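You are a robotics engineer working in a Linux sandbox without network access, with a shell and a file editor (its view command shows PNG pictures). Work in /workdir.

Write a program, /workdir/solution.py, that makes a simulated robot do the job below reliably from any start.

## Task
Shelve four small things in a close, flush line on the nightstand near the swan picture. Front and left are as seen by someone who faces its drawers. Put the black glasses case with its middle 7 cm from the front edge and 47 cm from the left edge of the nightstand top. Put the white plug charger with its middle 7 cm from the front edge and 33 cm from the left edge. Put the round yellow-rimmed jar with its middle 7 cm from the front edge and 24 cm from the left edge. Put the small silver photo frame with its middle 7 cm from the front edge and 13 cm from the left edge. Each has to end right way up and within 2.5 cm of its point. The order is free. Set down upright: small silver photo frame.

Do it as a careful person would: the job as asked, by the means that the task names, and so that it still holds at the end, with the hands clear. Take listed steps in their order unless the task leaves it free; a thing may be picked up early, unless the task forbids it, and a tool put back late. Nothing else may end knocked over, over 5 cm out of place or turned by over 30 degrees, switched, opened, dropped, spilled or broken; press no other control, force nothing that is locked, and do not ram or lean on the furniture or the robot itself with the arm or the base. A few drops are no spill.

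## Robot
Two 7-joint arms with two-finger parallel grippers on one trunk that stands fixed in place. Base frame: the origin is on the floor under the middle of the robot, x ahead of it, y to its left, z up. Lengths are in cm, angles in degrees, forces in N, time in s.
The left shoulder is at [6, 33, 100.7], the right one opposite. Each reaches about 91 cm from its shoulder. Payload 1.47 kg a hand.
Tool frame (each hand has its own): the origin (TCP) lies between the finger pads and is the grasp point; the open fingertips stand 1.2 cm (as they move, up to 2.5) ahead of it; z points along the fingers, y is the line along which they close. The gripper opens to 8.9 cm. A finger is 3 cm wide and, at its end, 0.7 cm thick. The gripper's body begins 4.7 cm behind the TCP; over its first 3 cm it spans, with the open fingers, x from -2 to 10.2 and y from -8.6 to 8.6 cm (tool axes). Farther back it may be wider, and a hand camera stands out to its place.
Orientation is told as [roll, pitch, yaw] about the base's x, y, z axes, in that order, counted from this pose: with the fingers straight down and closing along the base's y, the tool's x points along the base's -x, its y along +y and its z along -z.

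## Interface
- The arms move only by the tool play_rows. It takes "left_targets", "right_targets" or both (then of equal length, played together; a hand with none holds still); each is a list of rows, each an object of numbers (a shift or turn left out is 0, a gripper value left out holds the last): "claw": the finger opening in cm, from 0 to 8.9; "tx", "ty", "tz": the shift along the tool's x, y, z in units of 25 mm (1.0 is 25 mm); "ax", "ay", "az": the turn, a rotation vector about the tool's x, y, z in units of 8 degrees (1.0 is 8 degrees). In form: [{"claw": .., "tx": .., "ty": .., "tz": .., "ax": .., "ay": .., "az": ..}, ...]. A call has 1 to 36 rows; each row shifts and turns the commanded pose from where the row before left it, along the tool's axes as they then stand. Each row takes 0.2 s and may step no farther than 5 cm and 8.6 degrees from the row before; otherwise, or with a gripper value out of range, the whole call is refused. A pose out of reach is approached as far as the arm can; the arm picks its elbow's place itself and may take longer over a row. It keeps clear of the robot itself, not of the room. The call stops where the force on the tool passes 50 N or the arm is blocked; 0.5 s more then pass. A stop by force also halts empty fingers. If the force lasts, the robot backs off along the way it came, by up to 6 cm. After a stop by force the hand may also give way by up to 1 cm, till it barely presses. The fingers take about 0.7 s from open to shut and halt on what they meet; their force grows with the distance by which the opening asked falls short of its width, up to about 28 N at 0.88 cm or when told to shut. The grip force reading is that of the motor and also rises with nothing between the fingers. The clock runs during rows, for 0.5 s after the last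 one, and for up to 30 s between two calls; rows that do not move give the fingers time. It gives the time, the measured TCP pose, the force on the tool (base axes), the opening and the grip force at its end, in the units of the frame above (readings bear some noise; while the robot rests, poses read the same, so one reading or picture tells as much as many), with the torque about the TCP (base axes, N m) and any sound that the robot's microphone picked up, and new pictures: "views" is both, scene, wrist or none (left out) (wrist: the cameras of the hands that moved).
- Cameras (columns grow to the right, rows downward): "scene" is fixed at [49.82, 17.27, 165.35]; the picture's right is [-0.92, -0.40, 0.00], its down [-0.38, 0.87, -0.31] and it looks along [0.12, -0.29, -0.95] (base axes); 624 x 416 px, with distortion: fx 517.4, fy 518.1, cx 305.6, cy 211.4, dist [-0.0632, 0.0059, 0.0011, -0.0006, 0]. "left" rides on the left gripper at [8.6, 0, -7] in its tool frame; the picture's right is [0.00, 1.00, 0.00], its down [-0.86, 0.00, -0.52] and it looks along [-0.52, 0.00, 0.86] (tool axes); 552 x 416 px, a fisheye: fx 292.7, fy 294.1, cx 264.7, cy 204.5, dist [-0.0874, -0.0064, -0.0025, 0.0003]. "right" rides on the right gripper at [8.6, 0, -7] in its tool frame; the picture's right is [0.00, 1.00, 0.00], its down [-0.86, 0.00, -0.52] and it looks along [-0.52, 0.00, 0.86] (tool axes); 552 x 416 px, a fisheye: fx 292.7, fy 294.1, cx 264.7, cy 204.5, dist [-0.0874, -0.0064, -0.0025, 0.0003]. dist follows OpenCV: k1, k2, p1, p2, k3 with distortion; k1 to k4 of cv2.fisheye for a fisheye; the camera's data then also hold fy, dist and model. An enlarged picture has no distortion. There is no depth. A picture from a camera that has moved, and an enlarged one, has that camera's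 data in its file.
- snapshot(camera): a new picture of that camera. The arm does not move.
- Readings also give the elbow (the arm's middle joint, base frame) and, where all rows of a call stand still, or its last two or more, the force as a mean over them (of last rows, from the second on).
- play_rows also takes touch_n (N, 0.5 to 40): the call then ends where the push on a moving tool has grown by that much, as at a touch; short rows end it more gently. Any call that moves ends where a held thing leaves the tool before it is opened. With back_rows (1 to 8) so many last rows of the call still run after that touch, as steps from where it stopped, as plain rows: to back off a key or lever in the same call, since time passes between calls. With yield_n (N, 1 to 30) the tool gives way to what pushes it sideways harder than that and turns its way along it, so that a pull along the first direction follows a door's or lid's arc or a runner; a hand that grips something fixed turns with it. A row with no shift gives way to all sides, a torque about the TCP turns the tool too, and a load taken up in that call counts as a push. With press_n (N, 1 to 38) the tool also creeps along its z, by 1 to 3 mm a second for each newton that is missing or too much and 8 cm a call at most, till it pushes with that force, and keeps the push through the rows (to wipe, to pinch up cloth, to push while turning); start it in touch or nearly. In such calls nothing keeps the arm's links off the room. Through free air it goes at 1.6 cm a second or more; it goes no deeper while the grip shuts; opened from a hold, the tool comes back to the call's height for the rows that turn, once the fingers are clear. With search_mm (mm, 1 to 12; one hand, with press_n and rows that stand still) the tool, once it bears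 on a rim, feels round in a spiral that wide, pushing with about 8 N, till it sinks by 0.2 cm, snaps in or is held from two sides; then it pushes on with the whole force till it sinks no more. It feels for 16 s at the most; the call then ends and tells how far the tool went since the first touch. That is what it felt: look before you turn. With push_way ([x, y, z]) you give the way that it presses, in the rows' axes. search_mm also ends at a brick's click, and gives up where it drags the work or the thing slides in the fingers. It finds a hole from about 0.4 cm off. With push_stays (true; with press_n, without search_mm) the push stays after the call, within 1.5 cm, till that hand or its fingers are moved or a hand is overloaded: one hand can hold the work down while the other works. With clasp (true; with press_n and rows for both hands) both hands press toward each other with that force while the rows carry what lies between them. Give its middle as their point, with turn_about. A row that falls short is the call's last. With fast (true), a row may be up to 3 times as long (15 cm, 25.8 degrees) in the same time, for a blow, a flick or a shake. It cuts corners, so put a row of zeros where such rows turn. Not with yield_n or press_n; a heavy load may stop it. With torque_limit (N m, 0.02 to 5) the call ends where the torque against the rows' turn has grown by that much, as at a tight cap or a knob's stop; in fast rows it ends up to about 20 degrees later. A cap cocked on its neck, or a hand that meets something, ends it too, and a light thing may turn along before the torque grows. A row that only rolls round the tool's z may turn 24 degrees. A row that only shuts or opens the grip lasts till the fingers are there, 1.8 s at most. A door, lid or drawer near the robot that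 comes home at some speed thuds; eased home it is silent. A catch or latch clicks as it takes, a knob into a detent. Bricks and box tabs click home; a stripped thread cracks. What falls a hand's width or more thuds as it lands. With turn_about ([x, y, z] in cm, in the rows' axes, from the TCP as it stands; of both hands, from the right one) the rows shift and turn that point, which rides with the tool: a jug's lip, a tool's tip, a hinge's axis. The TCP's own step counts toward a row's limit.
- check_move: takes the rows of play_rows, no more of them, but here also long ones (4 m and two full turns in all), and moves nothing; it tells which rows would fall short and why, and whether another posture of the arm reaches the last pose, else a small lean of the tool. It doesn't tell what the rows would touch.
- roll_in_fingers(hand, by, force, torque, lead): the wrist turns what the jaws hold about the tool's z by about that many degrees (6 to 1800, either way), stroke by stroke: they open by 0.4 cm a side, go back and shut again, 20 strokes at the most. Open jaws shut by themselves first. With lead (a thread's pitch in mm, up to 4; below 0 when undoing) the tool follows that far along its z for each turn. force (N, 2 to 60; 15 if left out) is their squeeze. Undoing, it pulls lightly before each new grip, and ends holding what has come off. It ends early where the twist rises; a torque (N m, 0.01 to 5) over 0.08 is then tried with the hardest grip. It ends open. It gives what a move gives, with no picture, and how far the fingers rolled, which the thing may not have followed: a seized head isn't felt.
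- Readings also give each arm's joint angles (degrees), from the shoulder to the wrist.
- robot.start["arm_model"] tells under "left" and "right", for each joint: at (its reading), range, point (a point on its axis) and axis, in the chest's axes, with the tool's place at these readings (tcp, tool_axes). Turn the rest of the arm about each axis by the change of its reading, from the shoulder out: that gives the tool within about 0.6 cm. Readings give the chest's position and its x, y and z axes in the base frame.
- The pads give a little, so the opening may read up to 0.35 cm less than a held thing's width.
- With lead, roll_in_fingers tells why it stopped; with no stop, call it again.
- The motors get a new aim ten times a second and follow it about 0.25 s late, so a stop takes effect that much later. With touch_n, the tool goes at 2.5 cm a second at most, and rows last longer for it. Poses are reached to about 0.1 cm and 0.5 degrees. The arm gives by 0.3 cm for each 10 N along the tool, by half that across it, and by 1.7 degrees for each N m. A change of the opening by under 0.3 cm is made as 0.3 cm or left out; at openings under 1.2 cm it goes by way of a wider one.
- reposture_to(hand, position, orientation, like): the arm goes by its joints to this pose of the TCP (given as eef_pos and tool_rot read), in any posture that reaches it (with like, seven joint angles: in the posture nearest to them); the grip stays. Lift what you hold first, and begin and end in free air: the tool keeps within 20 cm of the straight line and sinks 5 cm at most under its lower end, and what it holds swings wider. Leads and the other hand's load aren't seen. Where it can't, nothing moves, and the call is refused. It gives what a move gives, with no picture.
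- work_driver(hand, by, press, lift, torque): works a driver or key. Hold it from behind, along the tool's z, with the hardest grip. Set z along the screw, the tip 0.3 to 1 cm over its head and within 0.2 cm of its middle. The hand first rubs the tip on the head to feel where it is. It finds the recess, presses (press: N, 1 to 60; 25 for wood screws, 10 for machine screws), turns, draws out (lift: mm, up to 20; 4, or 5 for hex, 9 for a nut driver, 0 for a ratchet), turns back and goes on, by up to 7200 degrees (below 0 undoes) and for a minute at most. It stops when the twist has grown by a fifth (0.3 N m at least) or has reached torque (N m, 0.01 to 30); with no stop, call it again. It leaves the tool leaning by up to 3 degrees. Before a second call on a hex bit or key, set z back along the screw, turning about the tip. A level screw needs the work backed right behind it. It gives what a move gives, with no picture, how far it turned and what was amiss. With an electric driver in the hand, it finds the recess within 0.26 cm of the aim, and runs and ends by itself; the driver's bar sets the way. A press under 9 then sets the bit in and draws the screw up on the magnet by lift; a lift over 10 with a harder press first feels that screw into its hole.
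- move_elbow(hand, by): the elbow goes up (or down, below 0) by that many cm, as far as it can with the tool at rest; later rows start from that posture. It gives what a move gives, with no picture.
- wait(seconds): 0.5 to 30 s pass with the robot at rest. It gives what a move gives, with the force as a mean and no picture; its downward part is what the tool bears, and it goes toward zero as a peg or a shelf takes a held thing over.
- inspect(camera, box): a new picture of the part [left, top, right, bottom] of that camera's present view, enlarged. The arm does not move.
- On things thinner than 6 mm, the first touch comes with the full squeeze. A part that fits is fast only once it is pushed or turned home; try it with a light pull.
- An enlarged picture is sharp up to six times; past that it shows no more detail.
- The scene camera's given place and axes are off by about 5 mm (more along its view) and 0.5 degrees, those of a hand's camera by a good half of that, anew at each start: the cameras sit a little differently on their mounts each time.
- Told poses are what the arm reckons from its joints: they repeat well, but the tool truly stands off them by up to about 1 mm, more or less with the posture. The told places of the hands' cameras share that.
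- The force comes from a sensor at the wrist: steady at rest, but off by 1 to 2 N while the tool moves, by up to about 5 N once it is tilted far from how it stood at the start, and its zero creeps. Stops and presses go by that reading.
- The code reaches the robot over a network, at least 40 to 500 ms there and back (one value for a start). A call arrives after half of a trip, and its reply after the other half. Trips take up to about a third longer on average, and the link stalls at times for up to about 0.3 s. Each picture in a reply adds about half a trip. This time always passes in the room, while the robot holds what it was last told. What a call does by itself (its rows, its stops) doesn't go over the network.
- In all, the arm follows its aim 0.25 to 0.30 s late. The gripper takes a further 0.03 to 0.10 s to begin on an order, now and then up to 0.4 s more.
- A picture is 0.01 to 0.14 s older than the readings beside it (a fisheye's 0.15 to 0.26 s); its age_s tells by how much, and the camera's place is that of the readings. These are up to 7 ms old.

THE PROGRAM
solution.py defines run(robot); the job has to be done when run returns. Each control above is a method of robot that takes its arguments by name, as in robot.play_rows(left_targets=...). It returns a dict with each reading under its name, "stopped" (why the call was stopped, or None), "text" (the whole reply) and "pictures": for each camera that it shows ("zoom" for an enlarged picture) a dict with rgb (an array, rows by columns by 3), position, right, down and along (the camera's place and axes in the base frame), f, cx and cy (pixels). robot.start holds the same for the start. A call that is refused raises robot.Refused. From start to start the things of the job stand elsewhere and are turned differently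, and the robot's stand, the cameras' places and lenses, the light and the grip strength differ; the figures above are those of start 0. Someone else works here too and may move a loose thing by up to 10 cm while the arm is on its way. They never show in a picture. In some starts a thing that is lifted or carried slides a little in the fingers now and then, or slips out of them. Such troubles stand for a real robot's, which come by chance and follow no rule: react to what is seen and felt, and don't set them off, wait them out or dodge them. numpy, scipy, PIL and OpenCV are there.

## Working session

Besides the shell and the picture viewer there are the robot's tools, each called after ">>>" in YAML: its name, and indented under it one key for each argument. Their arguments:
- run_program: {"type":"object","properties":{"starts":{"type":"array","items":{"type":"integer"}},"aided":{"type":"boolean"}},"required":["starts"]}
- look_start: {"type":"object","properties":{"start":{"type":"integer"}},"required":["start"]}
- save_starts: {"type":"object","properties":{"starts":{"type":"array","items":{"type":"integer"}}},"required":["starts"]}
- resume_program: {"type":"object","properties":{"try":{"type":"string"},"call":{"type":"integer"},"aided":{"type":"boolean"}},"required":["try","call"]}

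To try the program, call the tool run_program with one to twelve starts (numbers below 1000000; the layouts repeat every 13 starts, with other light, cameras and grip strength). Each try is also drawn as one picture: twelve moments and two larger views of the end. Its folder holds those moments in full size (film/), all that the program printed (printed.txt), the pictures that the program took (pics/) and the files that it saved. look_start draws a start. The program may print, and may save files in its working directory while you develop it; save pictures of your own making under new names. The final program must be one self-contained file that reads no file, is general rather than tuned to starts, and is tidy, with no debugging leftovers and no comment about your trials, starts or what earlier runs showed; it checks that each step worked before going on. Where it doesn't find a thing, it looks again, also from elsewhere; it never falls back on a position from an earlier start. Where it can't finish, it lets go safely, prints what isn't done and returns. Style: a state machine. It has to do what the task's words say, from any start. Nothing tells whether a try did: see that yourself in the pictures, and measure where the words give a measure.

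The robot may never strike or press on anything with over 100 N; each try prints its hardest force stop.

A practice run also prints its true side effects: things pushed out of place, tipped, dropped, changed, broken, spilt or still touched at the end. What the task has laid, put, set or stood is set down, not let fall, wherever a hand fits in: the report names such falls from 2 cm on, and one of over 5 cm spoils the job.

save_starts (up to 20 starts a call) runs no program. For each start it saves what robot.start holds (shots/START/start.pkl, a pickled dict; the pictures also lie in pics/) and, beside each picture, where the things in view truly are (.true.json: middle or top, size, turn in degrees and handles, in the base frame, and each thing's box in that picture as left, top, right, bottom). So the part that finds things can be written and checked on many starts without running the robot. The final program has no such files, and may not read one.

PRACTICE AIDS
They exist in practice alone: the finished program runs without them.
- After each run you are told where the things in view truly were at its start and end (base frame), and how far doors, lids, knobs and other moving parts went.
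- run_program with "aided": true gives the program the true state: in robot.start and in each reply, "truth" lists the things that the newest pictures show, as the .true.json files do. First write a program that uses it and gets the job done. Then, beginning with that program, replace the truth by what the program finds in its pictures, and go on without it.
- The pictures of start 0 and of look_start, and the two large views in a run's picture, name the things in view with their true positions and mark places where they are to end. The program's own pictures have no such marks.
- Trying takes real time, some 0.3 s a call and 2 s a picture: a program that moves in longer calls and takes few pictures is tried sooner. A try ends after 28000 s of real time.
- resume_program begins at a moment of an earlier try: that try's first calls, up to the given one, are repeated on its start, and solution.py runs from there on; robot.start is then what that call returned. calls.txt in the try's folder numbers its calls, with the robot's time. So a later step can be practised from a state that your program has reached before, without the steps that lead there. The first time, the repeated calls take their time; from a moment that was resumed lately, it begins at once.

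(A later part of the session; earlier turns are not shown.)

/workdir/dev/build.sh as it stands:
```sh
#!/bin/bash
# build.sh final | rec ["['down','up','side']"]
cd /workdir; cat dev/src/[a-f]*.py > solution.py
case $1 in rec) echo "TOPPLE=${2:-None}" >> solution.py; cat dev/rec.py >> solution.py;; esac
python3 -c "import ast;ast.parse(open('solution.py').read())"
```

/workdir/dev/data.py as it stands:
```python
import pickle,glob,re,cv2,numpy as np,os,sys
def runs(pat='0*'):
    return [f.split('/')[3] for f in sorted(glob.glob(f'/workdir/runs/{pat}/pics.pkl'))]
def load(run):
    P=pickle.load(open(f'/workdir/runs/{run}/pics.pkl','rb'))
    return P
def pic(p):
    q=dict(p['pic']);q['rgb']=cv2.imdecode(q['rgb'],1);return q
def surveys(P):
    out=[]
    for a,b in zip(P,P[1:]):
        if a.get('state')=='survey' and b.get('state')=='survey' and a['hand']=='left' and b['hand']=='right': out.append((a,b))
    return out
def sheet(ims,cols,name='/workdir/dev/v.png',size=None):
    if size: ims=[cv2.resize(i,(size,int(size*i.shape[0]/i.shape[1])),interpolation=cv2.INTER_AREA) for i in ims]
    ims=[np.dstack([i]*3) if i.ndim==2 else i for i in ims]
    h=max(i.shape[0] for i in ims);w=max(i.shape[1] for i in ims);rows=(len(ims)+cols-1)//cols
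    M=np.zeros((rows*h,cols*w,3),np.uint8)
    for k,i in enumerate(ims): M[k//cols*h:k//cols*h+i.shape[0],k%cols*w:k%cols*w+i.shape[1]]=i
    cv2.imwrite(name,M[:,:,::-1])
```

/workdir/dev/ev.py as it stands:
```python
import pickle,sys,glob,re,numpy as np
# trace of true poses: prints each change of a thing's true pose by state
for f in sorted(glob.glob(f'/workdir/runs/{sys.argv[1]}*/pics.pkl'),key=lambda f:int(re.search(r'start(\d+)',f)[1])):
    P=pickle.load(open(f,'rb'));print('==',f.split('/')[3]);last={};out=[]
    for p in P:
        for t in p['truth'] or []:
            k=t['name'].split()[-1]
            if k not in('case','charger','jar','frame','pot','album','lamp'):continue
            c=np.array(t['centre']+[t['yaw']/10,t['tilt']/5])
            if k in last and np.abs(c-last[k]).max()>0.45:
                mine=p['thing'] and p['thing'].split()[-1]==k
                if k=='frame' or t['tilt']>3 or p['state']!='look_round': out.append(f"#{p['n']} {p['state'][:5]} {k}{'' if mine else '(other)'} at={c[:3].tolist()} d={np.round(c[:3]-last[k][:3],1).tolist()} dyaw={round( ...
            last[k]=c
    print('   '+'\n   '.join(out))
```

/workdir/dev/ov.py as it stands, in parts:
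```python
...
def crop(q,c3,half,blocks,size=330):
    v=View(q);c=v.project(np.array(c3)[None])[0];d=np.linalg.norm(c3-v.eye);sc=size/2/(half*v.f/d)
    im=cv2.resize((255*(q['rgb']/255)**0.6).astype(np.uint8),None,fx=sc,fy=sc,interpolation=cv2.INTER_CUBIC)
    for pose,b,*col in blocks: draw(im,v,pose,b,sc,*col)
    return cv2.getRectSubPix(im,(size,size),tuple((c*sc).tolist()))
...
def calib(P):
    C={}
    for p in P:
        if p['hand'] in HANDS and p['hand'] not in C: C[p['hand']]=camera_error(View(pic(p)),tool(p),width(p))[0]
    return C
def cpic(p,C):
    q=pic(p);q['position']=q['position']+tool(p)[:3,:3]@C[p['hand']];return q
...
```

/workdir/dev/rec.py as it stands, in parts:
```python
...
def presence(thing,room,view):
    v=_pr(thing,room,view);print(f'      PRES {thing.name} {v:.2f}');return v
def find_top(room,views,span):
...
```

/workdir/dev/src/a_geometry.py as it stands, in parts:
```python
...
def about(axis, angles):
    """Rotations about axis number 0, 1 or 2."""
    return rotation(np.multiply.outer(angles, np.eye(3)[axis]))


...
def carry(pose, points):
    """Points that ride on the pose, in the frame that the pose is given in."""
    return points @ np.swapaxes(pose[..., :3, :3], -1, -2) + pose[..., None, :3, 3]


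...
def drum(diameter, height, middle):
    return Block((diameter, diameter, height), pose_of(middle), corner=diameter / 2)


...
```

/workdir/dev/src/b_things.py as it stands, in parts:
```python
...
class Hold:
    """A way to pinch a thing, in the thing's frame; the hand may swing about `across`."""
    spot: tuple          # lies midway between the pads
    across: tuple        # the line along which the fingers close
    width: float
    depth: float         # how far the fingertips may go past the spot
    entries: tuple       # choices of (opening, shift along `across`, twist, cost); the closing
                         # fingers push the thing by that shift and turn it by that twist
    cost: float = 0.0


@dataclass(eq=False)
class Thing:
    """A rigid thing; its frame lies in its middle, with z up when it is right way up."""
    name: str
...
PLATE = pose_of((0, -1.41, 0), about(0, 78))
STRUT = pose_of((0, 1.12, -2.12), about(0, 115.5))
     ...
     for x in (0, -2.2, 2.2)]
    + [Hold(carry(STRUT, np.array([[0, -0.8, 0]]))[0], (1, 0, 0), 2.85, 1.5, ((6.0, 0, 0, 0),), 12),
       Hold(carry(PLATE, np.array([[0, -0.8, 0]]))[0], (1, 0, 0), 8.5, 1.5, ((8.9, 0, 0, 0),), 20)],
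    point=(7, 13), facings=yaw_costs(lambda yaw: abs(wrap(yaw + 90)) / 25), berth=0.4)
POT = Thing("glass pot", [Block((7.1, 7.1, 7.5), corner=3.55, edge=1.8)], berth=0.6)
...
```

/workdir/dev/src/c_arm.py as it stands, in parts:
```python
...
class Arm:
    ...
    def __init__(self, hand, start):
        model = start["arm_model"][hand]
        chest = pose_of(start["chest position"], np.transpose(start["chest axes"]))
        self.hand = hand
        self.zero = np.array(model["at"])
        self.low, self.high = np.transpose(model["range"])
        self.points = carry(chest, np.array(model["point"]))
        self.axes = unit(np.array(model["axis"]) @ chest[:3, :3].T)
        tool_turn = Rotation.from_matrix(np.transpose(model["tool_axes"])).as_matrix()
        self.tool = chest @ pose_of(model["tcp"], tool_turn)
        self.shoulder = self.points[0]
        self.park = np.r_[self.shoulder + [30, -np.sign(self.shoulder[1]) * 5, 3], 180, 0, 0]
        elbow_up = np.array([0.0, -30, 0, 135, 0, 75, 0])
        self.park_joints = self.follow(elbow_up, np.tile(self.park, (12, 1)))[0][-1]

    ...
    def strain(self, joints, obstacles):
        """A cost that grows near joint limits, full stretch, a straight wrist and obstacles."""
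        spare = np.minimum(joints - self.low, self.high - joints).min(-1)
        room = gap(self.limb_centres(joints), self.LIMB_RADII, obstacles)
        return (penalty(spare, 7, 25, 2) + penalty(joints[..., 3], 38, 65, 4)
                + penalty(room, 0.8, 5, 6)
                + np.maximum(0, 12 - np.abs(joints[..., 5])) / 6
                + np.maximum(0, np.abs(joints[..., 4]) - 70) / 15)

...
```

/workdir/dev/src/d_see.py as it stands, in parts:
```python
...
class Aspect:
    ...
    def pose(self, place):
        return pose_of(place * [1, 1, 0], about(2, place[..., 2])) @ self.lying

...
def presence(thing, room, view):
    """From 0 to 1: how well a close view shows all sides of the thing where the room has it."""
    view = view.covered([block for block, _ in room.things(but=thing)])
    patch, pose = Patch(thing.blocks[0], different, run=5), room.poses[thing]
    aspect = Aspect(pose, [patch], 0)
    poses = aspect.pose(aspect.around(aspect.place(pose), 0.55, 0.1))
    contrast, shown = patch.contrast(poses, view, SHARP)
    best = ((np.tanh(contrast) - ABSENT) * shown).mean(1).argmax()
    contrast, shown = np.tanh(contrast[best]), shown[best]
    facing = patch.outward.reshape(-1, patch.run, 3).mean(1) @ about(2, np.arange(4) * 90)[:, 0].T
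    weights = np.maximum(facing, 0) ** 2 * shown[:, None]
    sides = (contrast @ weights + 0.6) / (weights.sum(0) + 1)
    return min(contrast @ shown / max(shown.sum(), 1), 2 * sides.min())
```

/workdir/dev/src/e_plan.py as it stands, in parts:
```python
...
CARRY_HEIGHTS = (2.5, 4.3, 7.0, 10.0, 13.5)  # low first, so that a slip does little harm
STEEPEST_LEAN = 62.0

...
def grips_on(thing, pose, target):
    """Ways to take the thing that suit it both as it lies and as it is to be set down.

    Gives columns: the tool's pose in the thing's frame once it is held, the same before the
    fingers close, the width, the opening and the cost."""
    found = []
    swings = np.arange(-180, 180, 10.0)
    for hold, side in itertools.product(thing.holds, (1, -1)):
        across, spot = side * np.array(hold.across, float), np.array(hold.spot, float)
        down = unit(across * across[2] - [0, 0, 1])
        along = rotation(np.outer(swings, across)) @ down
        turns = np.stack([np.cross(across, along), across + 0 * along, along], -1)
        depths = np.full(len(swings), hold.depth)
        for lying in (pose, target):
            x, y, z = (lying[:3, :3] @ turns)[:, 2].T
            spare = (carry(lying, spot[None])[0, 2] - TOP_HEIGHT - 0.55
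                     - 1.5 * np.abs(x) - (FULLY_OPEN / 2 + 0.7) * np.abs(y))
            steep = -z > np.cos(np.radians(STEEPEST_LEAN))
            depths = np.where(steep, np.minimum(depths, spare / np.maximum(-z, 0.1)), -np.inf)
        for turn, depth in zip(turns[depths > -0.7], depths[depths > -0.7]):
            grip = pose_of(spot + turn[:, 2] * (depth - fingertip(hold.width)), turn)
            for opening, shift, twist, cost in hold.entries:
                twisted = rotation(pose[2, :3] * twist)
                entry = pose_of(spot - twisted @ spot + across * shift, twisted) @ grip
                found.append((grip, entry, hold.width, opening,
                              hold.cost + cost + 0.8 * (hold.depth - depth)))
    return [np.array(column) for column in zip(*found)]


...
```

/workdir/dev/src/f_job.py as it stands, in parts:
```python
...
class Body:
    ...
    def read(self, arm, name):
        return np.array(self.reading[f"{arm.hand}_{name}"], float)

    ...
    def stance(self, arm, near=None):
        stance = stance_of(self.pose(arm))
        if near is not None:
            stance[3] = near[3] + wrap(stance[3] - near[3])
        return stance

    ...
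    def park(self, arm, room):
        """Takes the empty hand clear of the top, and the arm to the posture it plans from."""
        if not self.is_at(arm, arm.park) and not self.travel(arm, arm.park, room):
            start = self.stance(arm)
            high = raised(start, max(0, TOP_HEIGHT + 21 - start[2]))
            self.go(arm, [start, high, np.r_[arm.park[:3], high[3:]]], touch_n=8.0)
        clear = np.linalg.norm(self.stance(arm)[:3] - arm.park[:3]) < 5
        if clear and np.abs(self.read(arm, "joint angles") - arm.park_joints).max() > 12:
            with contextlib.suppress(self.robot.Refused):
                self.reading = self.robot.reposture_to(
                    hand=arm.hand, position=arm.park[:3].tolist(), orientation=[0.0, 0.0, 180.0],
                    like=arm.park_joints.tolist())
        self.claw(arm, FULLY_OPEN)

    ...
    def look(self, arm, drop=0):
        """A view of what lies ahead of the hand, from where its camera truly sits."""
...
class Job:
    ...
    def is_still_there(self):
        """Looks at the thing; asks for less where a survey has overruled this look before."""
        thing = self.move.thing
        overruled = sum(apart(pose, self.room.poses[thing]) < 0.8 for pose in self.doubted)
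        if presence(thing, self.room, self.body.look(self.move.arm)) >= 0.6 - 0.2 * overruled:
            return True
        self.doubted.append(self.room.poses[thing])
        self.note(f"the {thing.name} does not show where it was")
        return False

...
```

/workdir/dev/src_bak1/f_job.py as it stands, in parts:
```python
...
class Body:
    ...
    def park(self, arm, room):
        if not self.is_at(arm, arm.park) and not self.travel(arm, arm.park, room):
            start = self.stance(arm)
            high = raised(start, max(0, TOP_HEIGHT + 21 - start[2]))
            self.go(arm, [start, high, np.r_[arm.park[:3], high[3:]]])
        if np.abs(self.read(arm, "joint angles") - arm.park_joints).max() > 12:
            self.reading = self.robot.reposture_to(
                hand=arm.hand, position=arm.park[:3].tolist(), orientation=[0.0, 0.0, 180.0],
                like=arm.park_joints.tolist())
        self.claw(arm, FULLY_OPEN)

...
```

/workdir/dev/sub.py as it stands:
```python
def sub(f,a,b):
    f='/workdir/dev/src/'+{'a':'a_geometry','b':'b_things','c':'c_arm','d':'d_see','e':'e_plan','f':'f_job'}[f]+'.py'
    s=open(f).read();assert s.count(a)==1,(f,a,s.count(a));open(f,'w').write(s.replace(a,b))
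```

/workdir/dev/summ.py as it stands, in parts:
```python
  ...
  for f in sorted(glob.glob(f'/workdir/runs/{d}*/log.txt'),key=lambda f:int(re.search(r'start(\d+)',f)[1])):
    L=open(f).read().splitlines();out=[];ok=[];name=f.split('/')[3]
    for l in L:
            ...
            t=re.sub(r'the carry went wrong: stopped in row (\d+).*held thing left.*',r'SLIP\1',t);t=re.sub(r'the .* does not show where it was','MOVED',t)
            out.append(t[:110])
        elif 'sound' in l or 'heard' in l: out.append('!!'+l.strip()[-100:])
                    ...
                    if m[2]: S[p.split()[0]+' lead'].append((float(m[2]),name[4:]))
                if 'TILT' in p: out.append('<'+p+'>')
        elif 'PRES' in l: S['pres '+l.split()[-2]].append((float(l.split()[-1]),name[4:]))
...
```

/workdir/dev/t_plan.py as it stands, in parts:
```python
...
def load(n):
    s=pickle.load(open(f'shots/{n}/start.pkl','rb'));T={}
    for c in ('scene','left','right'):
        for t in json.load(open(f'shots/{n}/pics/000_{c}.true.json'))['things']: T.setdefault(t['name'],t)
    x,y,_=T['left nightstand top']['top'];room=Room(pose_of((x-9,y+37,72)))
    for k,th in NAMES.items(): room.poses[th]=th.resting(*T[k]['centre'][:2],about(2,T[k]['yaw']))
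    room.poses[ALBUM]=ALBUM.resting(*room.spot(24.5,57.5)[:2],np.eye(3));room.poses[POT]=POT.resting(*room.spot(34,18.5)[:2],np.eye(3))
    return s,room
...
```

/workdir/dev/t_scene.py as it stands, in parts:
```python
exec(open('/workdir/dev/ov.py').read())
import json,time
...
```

```bash
cd /workdir; grep -v "SEE\|look_round" runs/013_start61/log.txt | awk '/left hand takes the photo frame to its/{f=1} f' | cut -c5-200 | head -24; echo ...; grep -v "SEE" runs/013_start61/log.txt | tail -34 | cut -c5-220
```

```text
.0 s  left hand takes the photo frame to its point
  #139 approach play l 396.0 [67.93, 15.94, 82.58] [0.2, -42.2, 4.3] F[0.7, -0.1, 0.0] w8.86 g0.1 
  #140 approach pic left [('o frame', [71.5, 16.0, 73.8], -85.0, 102)]
  PRES photo frame 0.78
  #141 reach play l 397.5 [67.92, 15.94, 82.59] [0.2, -42.2, 4.3] F[0.5, -0.1, -0.1] w5.95 g0.1 
  #142 reach play l 398.7 [67.79, 15.96, 82.45] [-0.4, -41.9, 4.7] F[0.3, 0.2, -0.3] w5.95 g0.0 
  #143 reach play l 403.4 [73.06, 16.36, 76.58] [0.1, -42.3, 4.4] F[0.3, 0.2, 0.1] w5.95 g0.0 
  #144 reach pic left [('o frame', [71.5, 16.0, 73.8], -85.0, 102)]
  PRES photo frame 0.78
  #145 grasp play l 405.3 [73.06, 16.35, 76.59] [0.1, -42.3, 4.4] F[0.2, 0.2, -0.1] w3.01 g28.5 
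  #146 transport play l 413.1 [63.61, 11.21, 79.74] [0.6, 60.0, 75.9] F[0.3, 0.0, -1.3] w2.97 g27.8 
  #147 transport play l 414.3 [63.64, 11.26, 79.72] [0.6, 59.9, 75.8] F[0.4, -0.2, -1.3] w2.97 g27.5 
  #148 set_down play l 416.1 [63.58, 11.13, 78.02] [-0.1, 60.0, 75.1] F[0.1, -0.1, -1.5] w2.97 g27.9 stopped in row 6 (left hand): the force on the tool changed by as much as was asked; the comman
  #149 set_down play l 417.5 [63.65, 11.19, 77.92] [-0.4, 60.0, 74.9] F[0.4, 0.4, -0.5] w2.97 g28.1 stopped in row 4 (left hand): the force on the tool changed by as much as was asked; the command
  #150 set_down play l 418.8 [63.57, 11.12, 77.93] [-0.4, 60.0, 74.9] F[0.5, 0.3, -0.5] w5.49 g0.0 
  #151 back_out play l 421.2 [65.3, 17.9, 81.89] [-0.2, 60.0, 75.0] F[0.3, -0.2, -0.2] w5.49 g0.1 
  #152 withdraw play l 427.6 [36.04, 28.04, 103.72] [0.1, 0.1, 179.8] F[0.4, -0.2, 0.0] w5.49 g0.1 
  #153 withdraw repo l 429.7 [36.05, 27.98, 103.65] [0.1, 0.1, 180.0] F[0.4, -0.2, 0.0] w5.49 g0.1 
  #154 withdraw play l 430.7 [35.97, 28.0, 103.67] [0.1, 0.1, 180.0] F[0.5, -0.1, 0.1] w8.89 g0.0 
.5 s  looking again for the photo frame, plug charger
.4 s  looking again for the photo frame
.1 s  right hand takes the jar to a free spot
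  #170 approach play r 505.4 [62.28, -1.7, 83.58] [0.2, 10.2, 119.8] F[-0.6, -0.1, 0.0] w8.89 g0.1 
  #171 approach pic right [('ter jar', [63.0, -2.5, 74.5], -136.0, 0)]
...
  #210 approach pic right [('o frame', [63.6, 6.0, 73.8], 4.0, 102)]
  PRES photo frame 0.89
  #211 reach play r 643.6 [63.65, 2.59, 82.62] [0.0, 42.1, -85.8] F[-0.6, -0.1, 0.2] w5.98 g0.0 
  #212 reach play r 644.8 [63.67, 2.43, 82.5] [0.0, 42.1, -85.8] F[-0.6, -0.2, 0.0] w5.98 g0.0 
  #213 reach play r 649.5 [63.19, 7.82, 76.48] [0.0, 42.1, -85.3] F[-0.7, -0.1, 0.1] w5.98 g0.1 
  #214 reach pic right [('o frame', [63.6, 6.0, 73.8], 4.0, 102)]
  PRES photo frame 0.93
  #215 grasp play r 651.3 [63.21, 7.82, 76.51] [0.1, 42.1, -85.2] F[-0.4, -0.3, 0.0] w3.01 g27.7 
  #216 transport play r 659.2 [61.54, 7.19, 85.48] [-0.4, -49.7, -35.2] F[-1.0, 0.1, -1.4] w3.01 g27.5 
  #217 transport play r 661.5 [60.86, 10.17, 85.31] [-0.3, -59.9, -29.8] F[-1.0, 0.3, -1.7] w3.01 g26.9 
  #218 set_down play r 665.5 [60.97, 10.16, 78.83] [0.1, -60.3, -29.7] F[-0.8, 0.6, -0.2] w3.01 g27.5 stopped in row 17 (right hand): the force on the tool changed by as much as was asked; the commanded pose now lies
  #219 set_down play r 666.7 [60.97, 10.16, 78.83] [0.1, -60.3, -29.7] F[-0.7, 0.3, -0.1] w3.01 g27.2 stopped in row 3 (right hand): the force on the tool changed by as much as was asked; the commanded pose now lies 
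  #220 set_down play r 668.0 [60.97, 10.15, 78.82] [0.1, -60.3, -29.7] F[-1.0, 0.1, -0.4] w5.49 g0.1 
  #221 back_out play r 670.4 [54.87, 13.49, 82.81] [0.0, -60.3, -29.7] F[-1.1, 0.0, -0.4] w5.49 g0.1 
  #222 withdraw play r 671.5 [53.78, 11.22, 83.99] [0.0, -56.5, -38.2] F[-0.9, 0.0, -0.6] w5.49 g0.0 
  #223 withdraw play r 672.3 [53.8, 11.2, 84.0] [-0.1, -56.6, -38.2] F[-0.9, 0.1, -0.7] w5.49 g0.0 
  #224 withdraw play r 673.6 [53.8, 11.21, 84.0] [-0.1, -56.6, -38.2] F[-1.0, 0.1, -0.7] w8.89 g0.1 
  #225 look_round play l 674.5 [36.05, 27.98, 103.67] [0.2, 0.1, 179.8] F[0.6, -0.3, -0.3] w8.89 g0.0 
  #226 look_round play r 675.5 [53.8, 11.21, 84.0] [-0.1, -56.6, -38.2] F[-1.0, -0.1, -0.5] w8.89 g0.0 
  #227 look_round play r 676.4 [53.8, 11.2, 84.0] [-0.1, -56.6, -38.2] F[-1.0, 0.0, -0.6] w8.89 g0.0 
.4 s  looking again for the jar, photo frame, plug charger, glasses case
  #228 look_round play l 677.3 [36.05, 27.98, 103.67] [0.2, 0.1, 179.8] F[0.5, -0.1, -0.1] w8.89 g0.0 
  #229 look_round play r 678.3 [53.8, 11.2, 84.0] [-0.1, -56.6, -38.2] F[-1.0, 0.0, -0.6] w8.89 g0.2 
  #230 look_round play r 679.1 [53.8, 11.21, 84.0] [-0.1, -56.6, -38.2] F[-1.0, -0.1, -0.7] w8.89 g0.0 
  #231 look_round play r 680.0 [53.8, 11.2, 84.0] [-0.1, -56.6, -38.2] F[-1.0, 0.1, -0.6] w8.89 g0.0 
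.0 s  looking again for the jar, photo frame, plug charger, glasses case
  #232 look_round play l 680.9 [36.05, 27.98, 103.67] [0.2, 0.1, 179.8] F[0.7, -0.3, 0.0] w8.89 g0.0 
  #233 look_round play r 681.9 [53.8, 11.21, 84.0] [-0.1, -56.6, -38.2] F[-1.0, 0.1, -0.6] w8.89 g0.0 
  #234 look_round play r 682.8 [53.8, 11.2, 84.0] [-0.1, -56.6, -38.2] F[-1.0, 0.0, -0.6] w8.89 g0.0 
.8 s  NOT DONE: the glasses case was not found
.8 s  NOT DONE: the plug charger was not found
.8 s  NOT DONE: the jar was not found
.8 s  NOT DONE: the photo frame was not found
192
```

View /workdir/runs/013_start61/film.png

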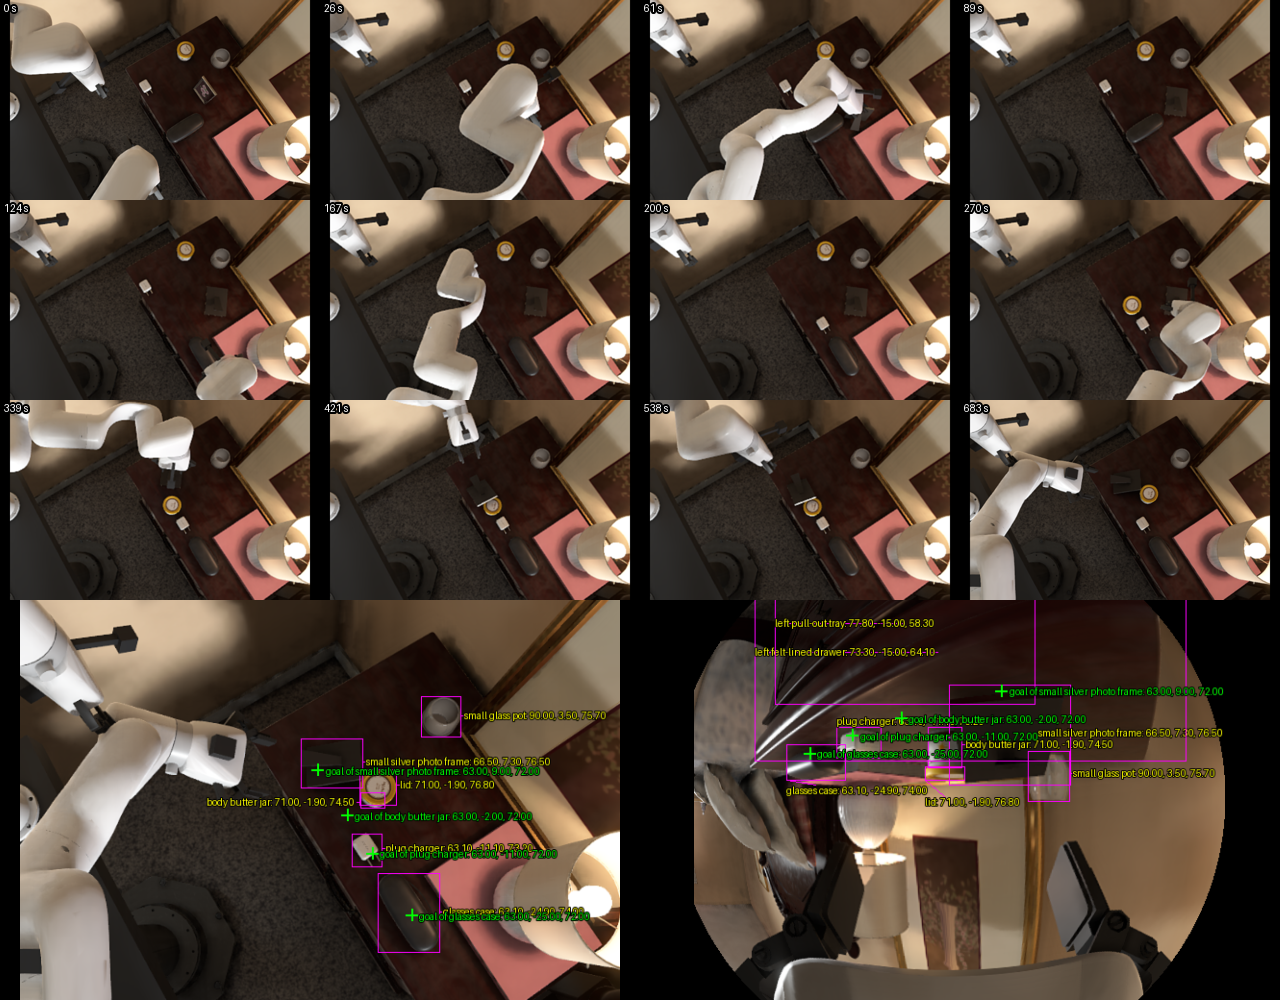

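```bash
cd /workdir/dev; python3 - <<'E'
from sub import sub
sub('b','''    cost: float = 0.0


@dataclass(eq=False)''','''    cost: float = 0.0
    over_top: float = 0.55   # how near the fingertips may come to the top
    most_turn: float = 180   # how far it can tilt the thing without its pivoting in the fingers


@dataclass(eq=False)''')
sub('b','''    + [Hold(carry(STRUT, np.array([[0, -0.8, 0]]))[0], (1, 0, 0), 2.85, 1.5, ((6.0, 0, 0, 0),), 12),
       Hold(carry(PLATE, np.array([[0, -0.8, 0]]))[0], (1, 0, 0), 8.5, 1.5, ((8.9, 0, 0, 0),), 20)],
''','''    + [Hold(carry(PLATE, np.array([[0, y, 0]]))[0], (1, 0, 0), 8.5, 1.5, ((8.9, 0, 0, 0),),
            20, over_top=0.2) for y in (-0.5, 2.5)]
    + [Hold(carry(STRUT, np.array([[0, -0.8, 0]]))[0], (1, 0, 0), 3.0, 1.5, ((6.0, 0, 0, 0),),
            15, most_turn=10)],
''')
sub('e','''    for hold, side in itertools.product(thing.holds, (1, -1)):
''','''    tilt = np.degrees(np.arccos(np.clip(pose[2, :3] @ target[2, :3], -1, 1)))
    holds = [hold for hold in thing.holds if tilt <= hold.most_turn]
    for hold, side in itertools.product(holds, (1, -1)):
''')
sub('e','TOP_HEIGHT - 0.55','TOP_HEIGHT - hold.over_top')
sub('e','''        for turn, depth in zip(turns[depths > -0.7], depths[depths > -0.7]):''','''        for turn, depth in zip(turns[depths > -1.1], depths[depths > -1.1]):''')
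sub('e','STEEPEST_LEAN = 62.0','STEEPEST_LEAN = 62.0                         # of the fingers; 20 more to turn a thing over')
sub('e','np.radians(STEEPEST_LEAN))','np.radians(STEEPEST_LEAN + 20 * (tilt > 45)))')
sub('c','''        elbow_up = np.array''','''        self.other_hand = (drum(20, 44, self.park[:3] * [1, -1, 1] + [2, 0, 19]), 0.0)
        elbow_up = np.array''')
sub('c','self.LIMB_RADII, obstacles)','self.LIMB_RADII, [*obstacles, self.other_hand])')
sub('f','''        clear = np.linalg.norm(self.stance(arm)[:3] - arm.park[:3]) < 5
        if clear and np.abs''','''        if np.abs''')
sub('d','''    """From 0 to 1: how well a close view shows all sides of the thing where the room has it."""''','''    """How well, from 0 to 1, a close view shows all sides of the thing where the room has it,
    and the small shift at which it does."""''')
sub('d','''    return min(contrast @ shown / max(shown.sum(), 1), 2 * sides.min())
''','''    mean = contrast @ shown / max(shown.sum(), 1)
    return min(mean, 2 * sides.min()), poses[best, :3, 3] - pose[:3, 3]
''')
sub('f','''        thing = self.move.thing
        overruled''','''        move, thing = self.move, self.move.thing
        overruled''')
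sub('f','''        if presence(thing, self.room, self.body.look(self.move.arm)) >= 0.6 - 0.2 * overruled:
            return True
''','''        shown, shift = presence(thing, self.room, self.body.look(move.arm))
        if shown >= 0.6 - 0.2 * overruled:
            if move.opening - move.width < 1.0:    # a tight fit needs the closer measure
                self.room.poses[thing][:3, 3] += shift
                move.pick[:3] += shift
            return True
''')
s=open('rec.py').read();s=s.replace("print(f'      PRES {thing.name} {v:.2f}')","print(f'      PRES {np.round(room.poses[thing][:2,3],2).tolist()} {np.round(v[1][:2],2).tolist()} {thing.name} {v[0]:.2f}')");open('rec.py','w').write(s)
E
cd /workdir; OMP_NUM_THREADS=1 python3 dev/t_fall.py 14 down; dev/build.sh rec "['down']"
```

```text
down u25 v16 head-75: STUCK 12s
down u17 v36 head19: PARK r c22 o6.0 lean18 h4 y154 lying | PARK l c18 o6.0 lean12 h2 y-116 lying | l c37 o8.9 lean42 h7 y-15 23s
down u15 v17 head-157: l c56 o8.9 lean32 h7 y105 6s
down u10 v15 head-162: PARK l c20 o6.0 lean2 h2 y-72 lying | l c32 o8.9 lean32 h4 y-30 2s
down u19 v36 head-96: PARK r c16 o6.0 lean12 h4 y-96 lying | l c32 o8.9 lean32 h4 y-30 1s
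down u15 v8 head48: l c34 o8.9 lean22 h4 y135 1s
down u22 v19 head43: PARK l c22 o6.0 lean18 h2 y-47 lying | l c44 o8.9 lean32 h7 y-30 10s
down u14 v17 head-136: r c53 o8.9 lean32 h7 y75 5s
down u19 v20 head-51: PARK l c16 o6.0 lean8 h2 y-51 lying | l c43 o8.9 lean32 h7 y-30 7s
down u28 v33 head-120: STUCK 5s
down u23 v35 head-152: r c39 o8.9 lean42 h4 y75 2s
down u9 v12 head-116: l c46 o8.9 lean32 h7 y-30 2s
down u25 v10 head-127: l c35 o8.9 lean42 h7 y-30 1s
down u15 v9 head-109: l c44 o8.9 lean32 h10 y-15 4s
```

>>> run_program:
  starts: [61,63,65,67,69]
  aided: true

```text
start 61: the program ran to its end; ended at 475 s after 167 calls; force stops 0; side effects: none; picture: runs/014_start61/film.png
truly, at the start (base frame, cm): glasses case middle [62.8, -12.2, 74.0], turned 0.0 degrees; left nightstand top top [65.0, -15.0, 72.0], turned -90.0 degrees; plug charger middle [58.6, 9.6, 73.2], turned -90.0 degrees; body butter jar middle [80.0, 14.0, 74.5], turned -90.0 degrees; small silver photo frame middle [77.6, -4.3, 77.7], turned -89.0 degrees; lid middle [80.0, 14.0, 76.8], turned -90.0 degrees
truly, at the end (base frame, cm): glasses case middle [63.1, -24.8, 74.0], turned 88.0 degrees; left nightstand top top [65.0, -15.0, 72.0], turned -90.0 degrees; plug charger middle [63.1, -11.0, 73.2], turned -90.0 degrees; body butter jar middle [63.0, -2.1, 74.5], turned -135.0 degrees; small silver photo frame middle [63.0, 9.1, 77.7], turned -15.0 degrees
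truly, parts that move: left felt-lined drawer slides from 0 (shut) to 270 (open) mm: 0 at the start, 0 to 0 on the way, 0 at the end; left pull-out tray slides from 0 (shut) to 260 (open) mm: 0 at the start, 0 to 0 on the way, 0 at the end; upper left bedside drawer slides from 0 (shut) to 300 (open) mm: 0 at the start, 0 to 0 on the way, 0 at the end

start 63: the program ran to its end; ended at 343 s after 120 calls; force stops 0; side effects: none; picture: runs/014_start63/film.png
truly, at the start (base frame, cm): glasses case middle [77.6, -15.5, 74.0], turned 0.0 degrees; left nightstand top top [60.0, -15.0, 72.0], turned -90.0 degrees; plug charger middle [55.2, 5.5, 73.2], turned -90.0 degrees; body butter jar middle [75.0, 14.0, 74.5], turned -90.0 degrees; small silver photo frame middle [72.4, 0.5, 77.7], turned 142.0 degrees; lid middle [75.0, 14.0, 76.8], turned -90.0 degrees; left bedside lamp middle [77.5, -35.5, 92.4], turned -90.0 degrees; left felt-lined drawer middle [68.3, -15.0, 64.1], slid to 0.0 (shut 0.0, open 27.0)
truly, at the end (base frame, cm): glasses case middle [58.0, -25.0, 74.0], turned -91.0 degrees; left nightstand top top [60.0, -15.0, 72.0], turned -90.0 degrees; plug charger middle [58.5, -10.9, 73.2], turned -94.0 degrees; body butter jar middle [58.5, -2.0, 74.5], turned -91.0 degrees; small silver photo frame middle [58.3, 9.6, 77.7], turned -166.0 degrees; lid middle [58.5, -2.0, 76.8], turned -91.0 degrees
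truly, parts that move: left felt-lined drawer slides from 0 (shut) to 270 (open) mm: 0 at the start, 0 to 0 on the way, 0 at the end; left pull-out tray slides from 0 (shut) to 260 (open) mm: 0 at the start, 0 to 0 on the way, 0 at the end; upper left bedside drawer slides from 0 (shut) to 300 (open) mm: 0 at the start, 0 to 0 on the way, 0 at the end

start 65: the program ran to its end; ended at 377 s after 117 calls; force stops 0; side effects: none; picture: runs/014_start65/film.png
truly, at the start (base frame, cm): glasses case middle [64.1, -13.7, 74.0], turned 0.0 degrees; left nightstand top top [65.0, -15.0, 72.0], turned -90.0 degrees; plug charger middle [58.3, -0.6, 73.2], turned -90.0 degrees; body butter jar middle [80.0, 14.0, 74.5], turned -90.0 degrees; small silver photo frame middle [75.0, 0.3, 77.7], turned 137.0 degrees; left bedside lamp middle [82.5, -35.5, 92.4], turned -90.0 degrees; lid middle [80.0, 14.0, 76.8], turned -90.0 degrees; pink album middle [80.5, -35.5, 73.5], turned -90.0 degrees; left felt-lined drawer middle [73.3, -15.0, 64.1], slid to 0.0 (shut 0.0, open 27.0)
truly, at the end (base frame, cm): glasses case middle [62.9, -25.1, 74.0], turned 89.0 degrees; left nightstand top top [65.0, -15.0, 72.0], turned -90.0 degrees; plug charger middle [63.0, -11.1, 73.2], turned -91.0 degrees; body butter jar middle [63.2, -2.0, 74.5], turned -46.0 degrees; small silver photo frame middle [63.0, 8.8, 77.7], turned -16.0 degrees
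truly, parts that move: left felt-lined drawer slides from 0 (shut) to 270 (open) mm: 0 at the start, 0 to 0 on the way, 0 at the end; left pull-out tray slides from 0 (shut) to 260 (open) mm: 0 at the start, 0 to 0 on the way, 0 at the end; upper left bedside drawer slides from 0 (shut) to 300 (open) mm: 0 at the start, 0 to 0 on the way, 0 at the end

start 67: the program ran to its end; ended at 246 s after 91 calls; force stops 0; side effects: silver frame tipped; picture: runs/014_start67/film.png
truly, at the start (base frame, cm): glasses case middle [65.1, -7.9, 74.0], turned 0.0 degrees; left nightstand top top [65.0, -15.0, 72.0], turned -90.0 degrees; plug charger middle [58.0, 18.4, 73.2], turned -90.0 degrees; body butter jar middle [80.0, 14.0, 74.5], turned -90.0 degrees; small silver photo frame middle [85.4, -11.8, 77.7], turned -27.0 degrees; lid middle [80.0, 14.0, 76.8], turned -90.0 degrees; small glass pot middle [90.0, 3.5, 75.7], turned -90.0 degrees
truly, at the end (base frame, cm): glasses case middle [62.8, -24.9, 74.0], turned 90.0 degrees; left nightstand top top [65.0, -15.0, 72.0], turned -90.0 degrees; plug charger middle [63.0, -11.0, 73.2], turned -90.0 degrees; body butter jar middle [63.1, -2.2, 74.5], turned -135.0 degrees; small silver photo frame middle [80.3, -8.1, 73.8], turned -8.0 degrees
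truly, parts that move: left felt-lined drawer slides from 0 (shut) to 270 (open) mm: 0 at the start, 0 to 0 on the way, 0 at the end; left pull-out tray slides from 0 (shut) to 260 (open) mm: 0 at the start, 0 to 0 on the way, 0 at the end; upper left bedside drawer slides from 0 (shut) to 300 (open) mm: 0 at the start, 0 to 0 on the way, 0 at the end

start 69: the program ran to its end; ended at 330 s after 111 calls; force stops 0; side effects: none; picture: runs/014_start69/film.png
truly, at the start (base frame, cm): glasses case middle [56.9, -7.8, 74.0], turned 0.0 degrees; left nightstand top top [60.0, -20.0, 72.0], turned -90.0 degrees; plug charger middle [63.0, 14.6, 73.2], turned -90.0 degrees; body butter jar middle [75.0, 9.0, 74.5], turned -90.0 degrees; small silver photo frame middle [72.1, -10.5, 77.7], turned -166.0 degrees; lid middle [75.0, 9.0, 76.8], turned -90.0 degrees; small glass pot middle [85.0, -1.5, 75.7], turned -90.0 degrees
truly, at the end (base frame, cm): glasses case middle [58.2, -30.1, 74.0], turned -90.0 degrees; left nightstand top top [60.0, -20.0, 72.0], turned -90.0 degrees; plug charger middle [58.2, -15.8, 73.2], turned -89.0 degrees; body butter jar middle [58.1, -7.2, 74.5], turned -120.0 degrees; small silver photo frame middle [57.9, 4.0, 77.7], turned 75.0 degrees; lid middle [58.1, -7.2, 76.8], turned -120.0 degrees
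truly, parts that move: left felt-lined drawer slides from 0 (shut) to 270 (open) mm: 0 at the start, 0 to 0 on the way, 0 at the end; left pull-out tray slides from 0 (shut) to 260 (open) mm: 0 at the start, 0 to 0 on the way, 0 at the end; upper left bedside drawer slides from 0 (shut) to 300 (open) mm: 0 at the start, 0 to 0 on the way, 0 at the end
```

```bash
cd /workdir; sed -i "s/if 'TILT' in p: out.append('<'+p+'>')/if 'TILT' in p and p.split(' y')[0][:12]!=last: out.append('<'+p[6:].replace(' TILT','')+'>');last=p.split(' y')[0][:12]/; s/out=\[\];ok=\[\];/out=[];ok=[];last='';/; s/            out.append(t\[:110\])/            t=re.sub(r'(\\\\w)\\\\w+ hand takes the (\\\\w+ )?(\\\\w+) to a free spot',r'\\\\1:\\\\3>park',t).replace('looking again for the','AGAIN');out.append(t[:110])/" dev/summ.py; python3 dev/summ.py 014; echo; python3 dev/ev.py 014
```

```text
014_start61 cpu 71 TOPPLE down 139 | <[23.5, 31.4] y141 s0.98 l0.60> | r:case | MOVED | r:case | r:charger | l:jar | r:frame>park | <[14.9, 12.0] y141 s0.66 l0.11> | AGAIN photo frame | <[15.0, 12.0] y141 s0.73 l0.29> | l:frame>park | <[14.9, 6.1] y-84 s0.93 l0.72> | l:frame => ok 4 0.4
014_start63 cpu 54 TOPPLE down 316 | <[12.1, 31.6] y-43 s0.64 l0.40> | r:frame | r:charger | r:case | MOVED | r:case | l:jar => ok 4 0.5
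014_start65 cpu 65 TOPPLE down 248 | <[12.3, 14.6] y-111 s0.63 l0.37> | r:case | <[12.2, 14.7] y-112 s0.67 l0.34> | r:charger | l:frame | AGAIN photo frame | l:jar => ok 4 0.2
014_start67 cpu 43 TOPPLE down 354 | <[24.2, 30.0] y-8 s0.98 l0.78> | r:case | l:charger | l:jar | no free way is left | NOT DONE: the photo frame is not right way up => ok 3 0.4
014_start69 cpu 59 TOPPLE down 6 | <[21.6, 28.1] y6 s1.01 l0.82> | r:case | <[21.5, 28.1] y6 s1.02 l0.81> | l:charger | <[21.6, 28.1] y6 s1.00 l0.80> | l:jar | r:frame => ok 4 0.4
top [(0.27, '63'), (0.42, '61'), (0.46, '65')]; lamp [(0.56, '67'), (0.57, '63'), (0.58, '63')]; jar [(0.69, '61'), (0.7, '61'), (0.71, '61')]; frame [(0.63, '65'), (0.64, '63'), (0.66, '61')]; frame lead [(0.11, '61'), (0.24, '65'), (0.29, '61')]; charger [(0.84, '63'), (0.94, '63'), (0.98, '63')]; charger lead [(1.04, '63'), (1.05, '63'), (1.18, '63')]; pot [(0.48, '63'), (0.53, '63'), (0.57, '63')]; case [(0.38, '63'), (0.4, '63'), (0.51, '69')]; pres frame [(0.7, '63'), (0.79, '61'), (0.8, '69')]; pres case [(0.29, '61'), (0.48, '63'), (0.73, '63')]; pres charger [(0.97, '69'), (1.0, '61'), (1.0, '61')]; pres jar [(0.85, '69'), (0.87, '67'), (0.88, '63')]; 
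== 014_start61
   #27 look_ frame(other) at=[79.5, -9.5, 73.8] d=[1.9, -5.2, -3.9] dyaw=230 tilt=102
   #33 appro case at=[66.3, -16.6, 74.0] d=[3.5, -4.4, 0.0] dyaw=1 tilt=1
   #115 look_ frame(other) at=[71.0, 9.9, 73.8] d=[-8.5, 19.4, 0.0] dyaw=0 tilt=102
   #143 look_ frame(other) at=[71.0, 15.9, 73.8] d=[0.0, 6.0, 0.0] dyaw=-225 tilt=102
   #163 look_ frame(other) at=[63.0, 9.1, 77.7] d=[-8.0, -6.8, 3.9] dyaw=69 tilt=0
== 014_start63
   #29 look_ frame(other) at=[63.5, -9.6, 73.8] d=[-8.9, -10.1, -3.9] dyaw=-186 tilt=102
   #49 look_ frame(other) at=[58.3, 9.6, 77.7] d=[-5.2, 19.2, 3.9] dyaw=-122 tilt=0
   #75 appro case at=[75.6, -7.0, 74.0] d=[-2.0, 8.5, 0.0] dyaw=-1 tilt=12
   #78 look_ case(other) at=[75.6, -7.1, 74.0] d=[0.0, -0.1, 0.0] dyaw=0 tilt=15
   #98 look_ case(other) at=[58.0, -25.0, 74.0] d=[-17.6, -17.9, 0.0] dyaw=-90 tilt=15
== 014_start65
   #29 look_ frame(other) at=[68.4, 7.2, 73.8] d=[-6.6, 6.9, -3.9] dyaw=-248 tilt=102
   #88 look_ frame(other) at=[63.0, 8.8, 77.7] d=[-5.4, 1.6, 3.9] dyaw=95 tilt=0
== 014_start67
   #28 look_ frame(other) at=[80.3, -8.1, 73.8] d=[-5.1, 3.7, -3.9] dyaw=19 tilt=102
== 014_start69
   #29 look_ frame(other) at=[72.8, -11.1, 73.8] d=[0.7, -0.6, -3.9] dyaw=172 tilt=102
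   #107 look_ frame(other) at=[57.9, 4.0, 77.7] d=[-14.9, 15.1, 3.9] dyaw=69 tilt=0
```

```bash
cd /workdir; grep -h -A2 "reach pic.*case" runs/014*/log.txt runs/013*/log.txt | grep -v PRES | sed 's/.*\(\[(.es case.*\)/\1/; s/.* w\([0-9.]*\) g/w\1 g/' | grep -v '^--' | paste - - ; OMP_NUM_THREADS=1 python3 - <<'E'
exec(open('/workdir/dev/ov.py').read())
ims=[]
for r in('014_start63','014_start69','014_start65'):
    P=load(r);C=calib(P)
    Q=[p for p in P if p['thing']=='glasses case' and p['state'] in('approach','reach')][-2:]+[[p for p in P if p['state']=='look_round' and p['hand']=='right'][-1]]
    for p in Q:
        t=p['all']['glasses case'];im=crop(cpic(p,C),np.array(t['centre']),10,[],400);cv2.putText(im,f"{r[9:]} tilt {t['tilt']}",(5,20),0,.7,(0,255,0),2);ims.append(im)
sheet(ims,3)
E
```

```text
[('es case', [66.3, -16.6, 74.0], 1.0, 1)]	w5.92 g27.4 
[('es case', [75.6, -7.1, 74.0], -1.0, 15)]	w5.91 g19.3 
[('es case', [64.1, -13.7, 74.0], 0.0, 1)]	w5.88 g27.2 
[('es case', [65.1, -7.9, 74.0], 0.0, 1)]	w5.92 g19.6 
[('es case', [56.9, -7.8, 74.0], 0.0, 1)]	w5.93 g27.3 
[('es case', [64.1, -15.6, 74.0], 0.0, 1)]	w5.87 g22.3 
[('es case', [62.8, -12.2, 74.0], 0.0, 1)]	w5.92 g26.7 
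[('es case', [77.7, -15.4, 74.0], -1.0, 0)]	w6.05 g19.6 
[('es case', [61.9, -10.4, 74.0], 0.0, 1)]	w5.92 g22.3 
```

View /workdir/dev/v.png

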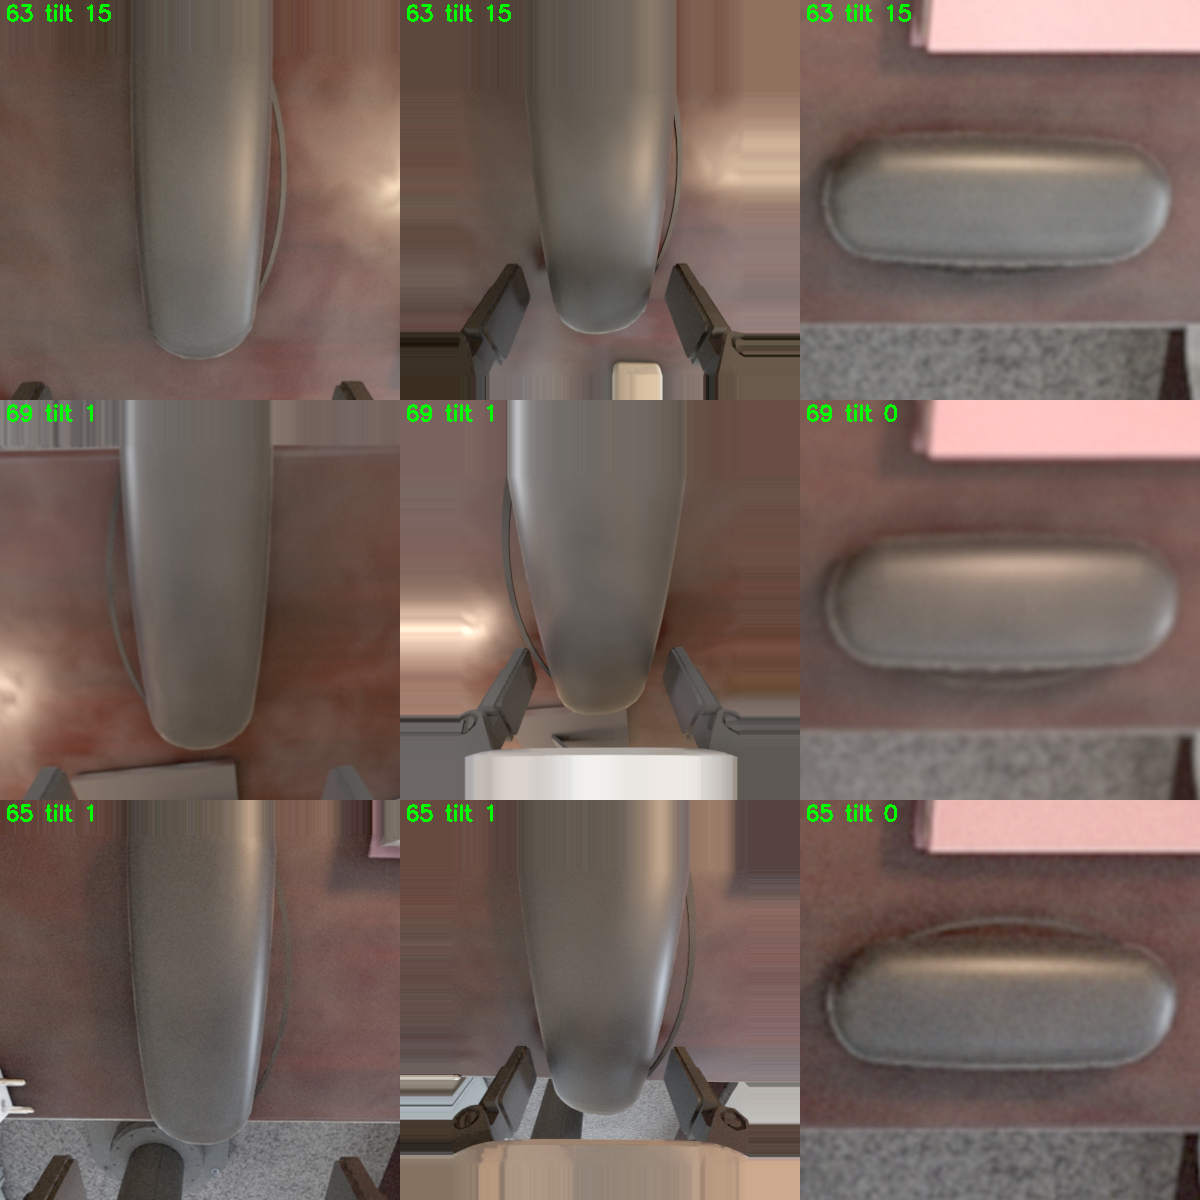

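```bash
cd /workdir/dev; python3 - <<'E'
from sub import sub
sub('b','''    + [Hold(carry(STRUT, np.array([[0, -0.8, 0]]))[0], (1, 0, 0), 3.0, 1.5, ((6.0, 0, 0, 0),),
            15, most_turn=10)],
''','''    + [Hold(carry(STRUT, np.array([[0, -1.3, 0]]))[0], STRUT[:3, :3] @ about(1, skew)[0], 2.95, 1.2,
            ((5.6, 0, 0, 0),), 15 + abs(skew) / 5, most_turn=10) for skew in (0, -20, 20, -35, 35)],
''')
E
cd /workdir; OMP_NUM_THREADS=1 python3 dev/t_fall.py 26 down | cut -c1-150; dev/build.sh rec "['up','side']"
```

```text
down u25 v16 head-75: STUCK 20s
down u17 v36 head19: PARK r c23 o5.6 lean16 h4 y-161 lying | l c37 o8.9 lean42 h7 y-15 11s
down u15 v17 head-157: l c56 o8.9 lean32 h7 y105 6s
down u10 v15 head-162: PARK l c20 o5.6 lean2 h2 y-72 lying | l c32 o8.9 lean32 h4 y-30 3s
down u19 v36 head-96: PARK r c17 o5.6 lean12 h4 y-96 lying | l c32 o8.9 lean32 h4 y-30 1s
down u15 v8 head48: l c34 o8.9 lean22 h4 y135 1s
down u22 v19 head43: PARK l c22 o5.6 lean18 h2 y-47 lying | l c31 o8.9 lean22 h4 y-30 4s
down u14 v17 head-136: r c53 o8.9 lean32 h7 y75 5s
down u19 v20 head-51: PARK l c16 o5.6 lean8 h2 y-51 lying | l c43 o8.9 lean32 h7 y-30 8s
down u28 v33 head-120: PARK r c25 o5.6 lean38 h4 y-75 lying | l c45 o8.9 lean32 h7 y-15 14s
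down u23 v35 head-152: r c39 o8.9 lean42 h4 y75 2s
down u9 v12 head-116: l c46 o8.9 lean32 h7 y-30 2s
down u25 v10 head-127: l c35 o8.9 lean42 h7 y-30 1s
down u15 v9 head-109: l c44 o8.9 lean32 h10 y-15 4s
down u28 v33 head78: PARK r c25 o5.6 lean29 h2 y-102 lying | l c35 o8.9 lean22 h4 y-15 9s
down u28 v36 head40: PARK r c25 o5.6 lean22 h4 y175 lying | l c38 o8.9 lean42 h7 y-15 8s
down u23 v22 head-56: PARK l c16 o5.6 lean8 h2 y-101 lying | l c33 o8.9 lean22 h4 y-15 4s
down u18 v14 head49: PARK l c16 o5.6 lean2 h2 y-86 lying | l c32 o8.9 lean32 h4 y-30 1s
down u18 v33 head11: PARK r c19 o5.6 lean2 h2 y-124 lying | l c46 o8.9 lean32 h7 y-30 5s
down u19 v29 head167: l c44 o8.9 lean32 h7 y-30 1s
down u22 v22 head-64: PARK l c18 o5.6 lean18 h2 y-19 lying | r c41 o8.9 lean32 h4 y75 2s
down u28 v29 head166: l c37 o8.9 lean42 h10 y-30 4s
down u18 v14 head-58: PARK l c18 o5.6 lean2 h2 y-58 lying | l c33 o8.9 lean32 h4 y-15 4s
down u26 v30 head-44: PARK r c21 o5.6 lean18 h2 y-179 lying | l c36 o8.9 lean42 h7 y-30 10s
down u17 v21 head117: l c40 o8.9 lean42 h7 y-30 3s
down u12 v6 head-12: l c37 o8.9 lean22 h4 y90 1s
```

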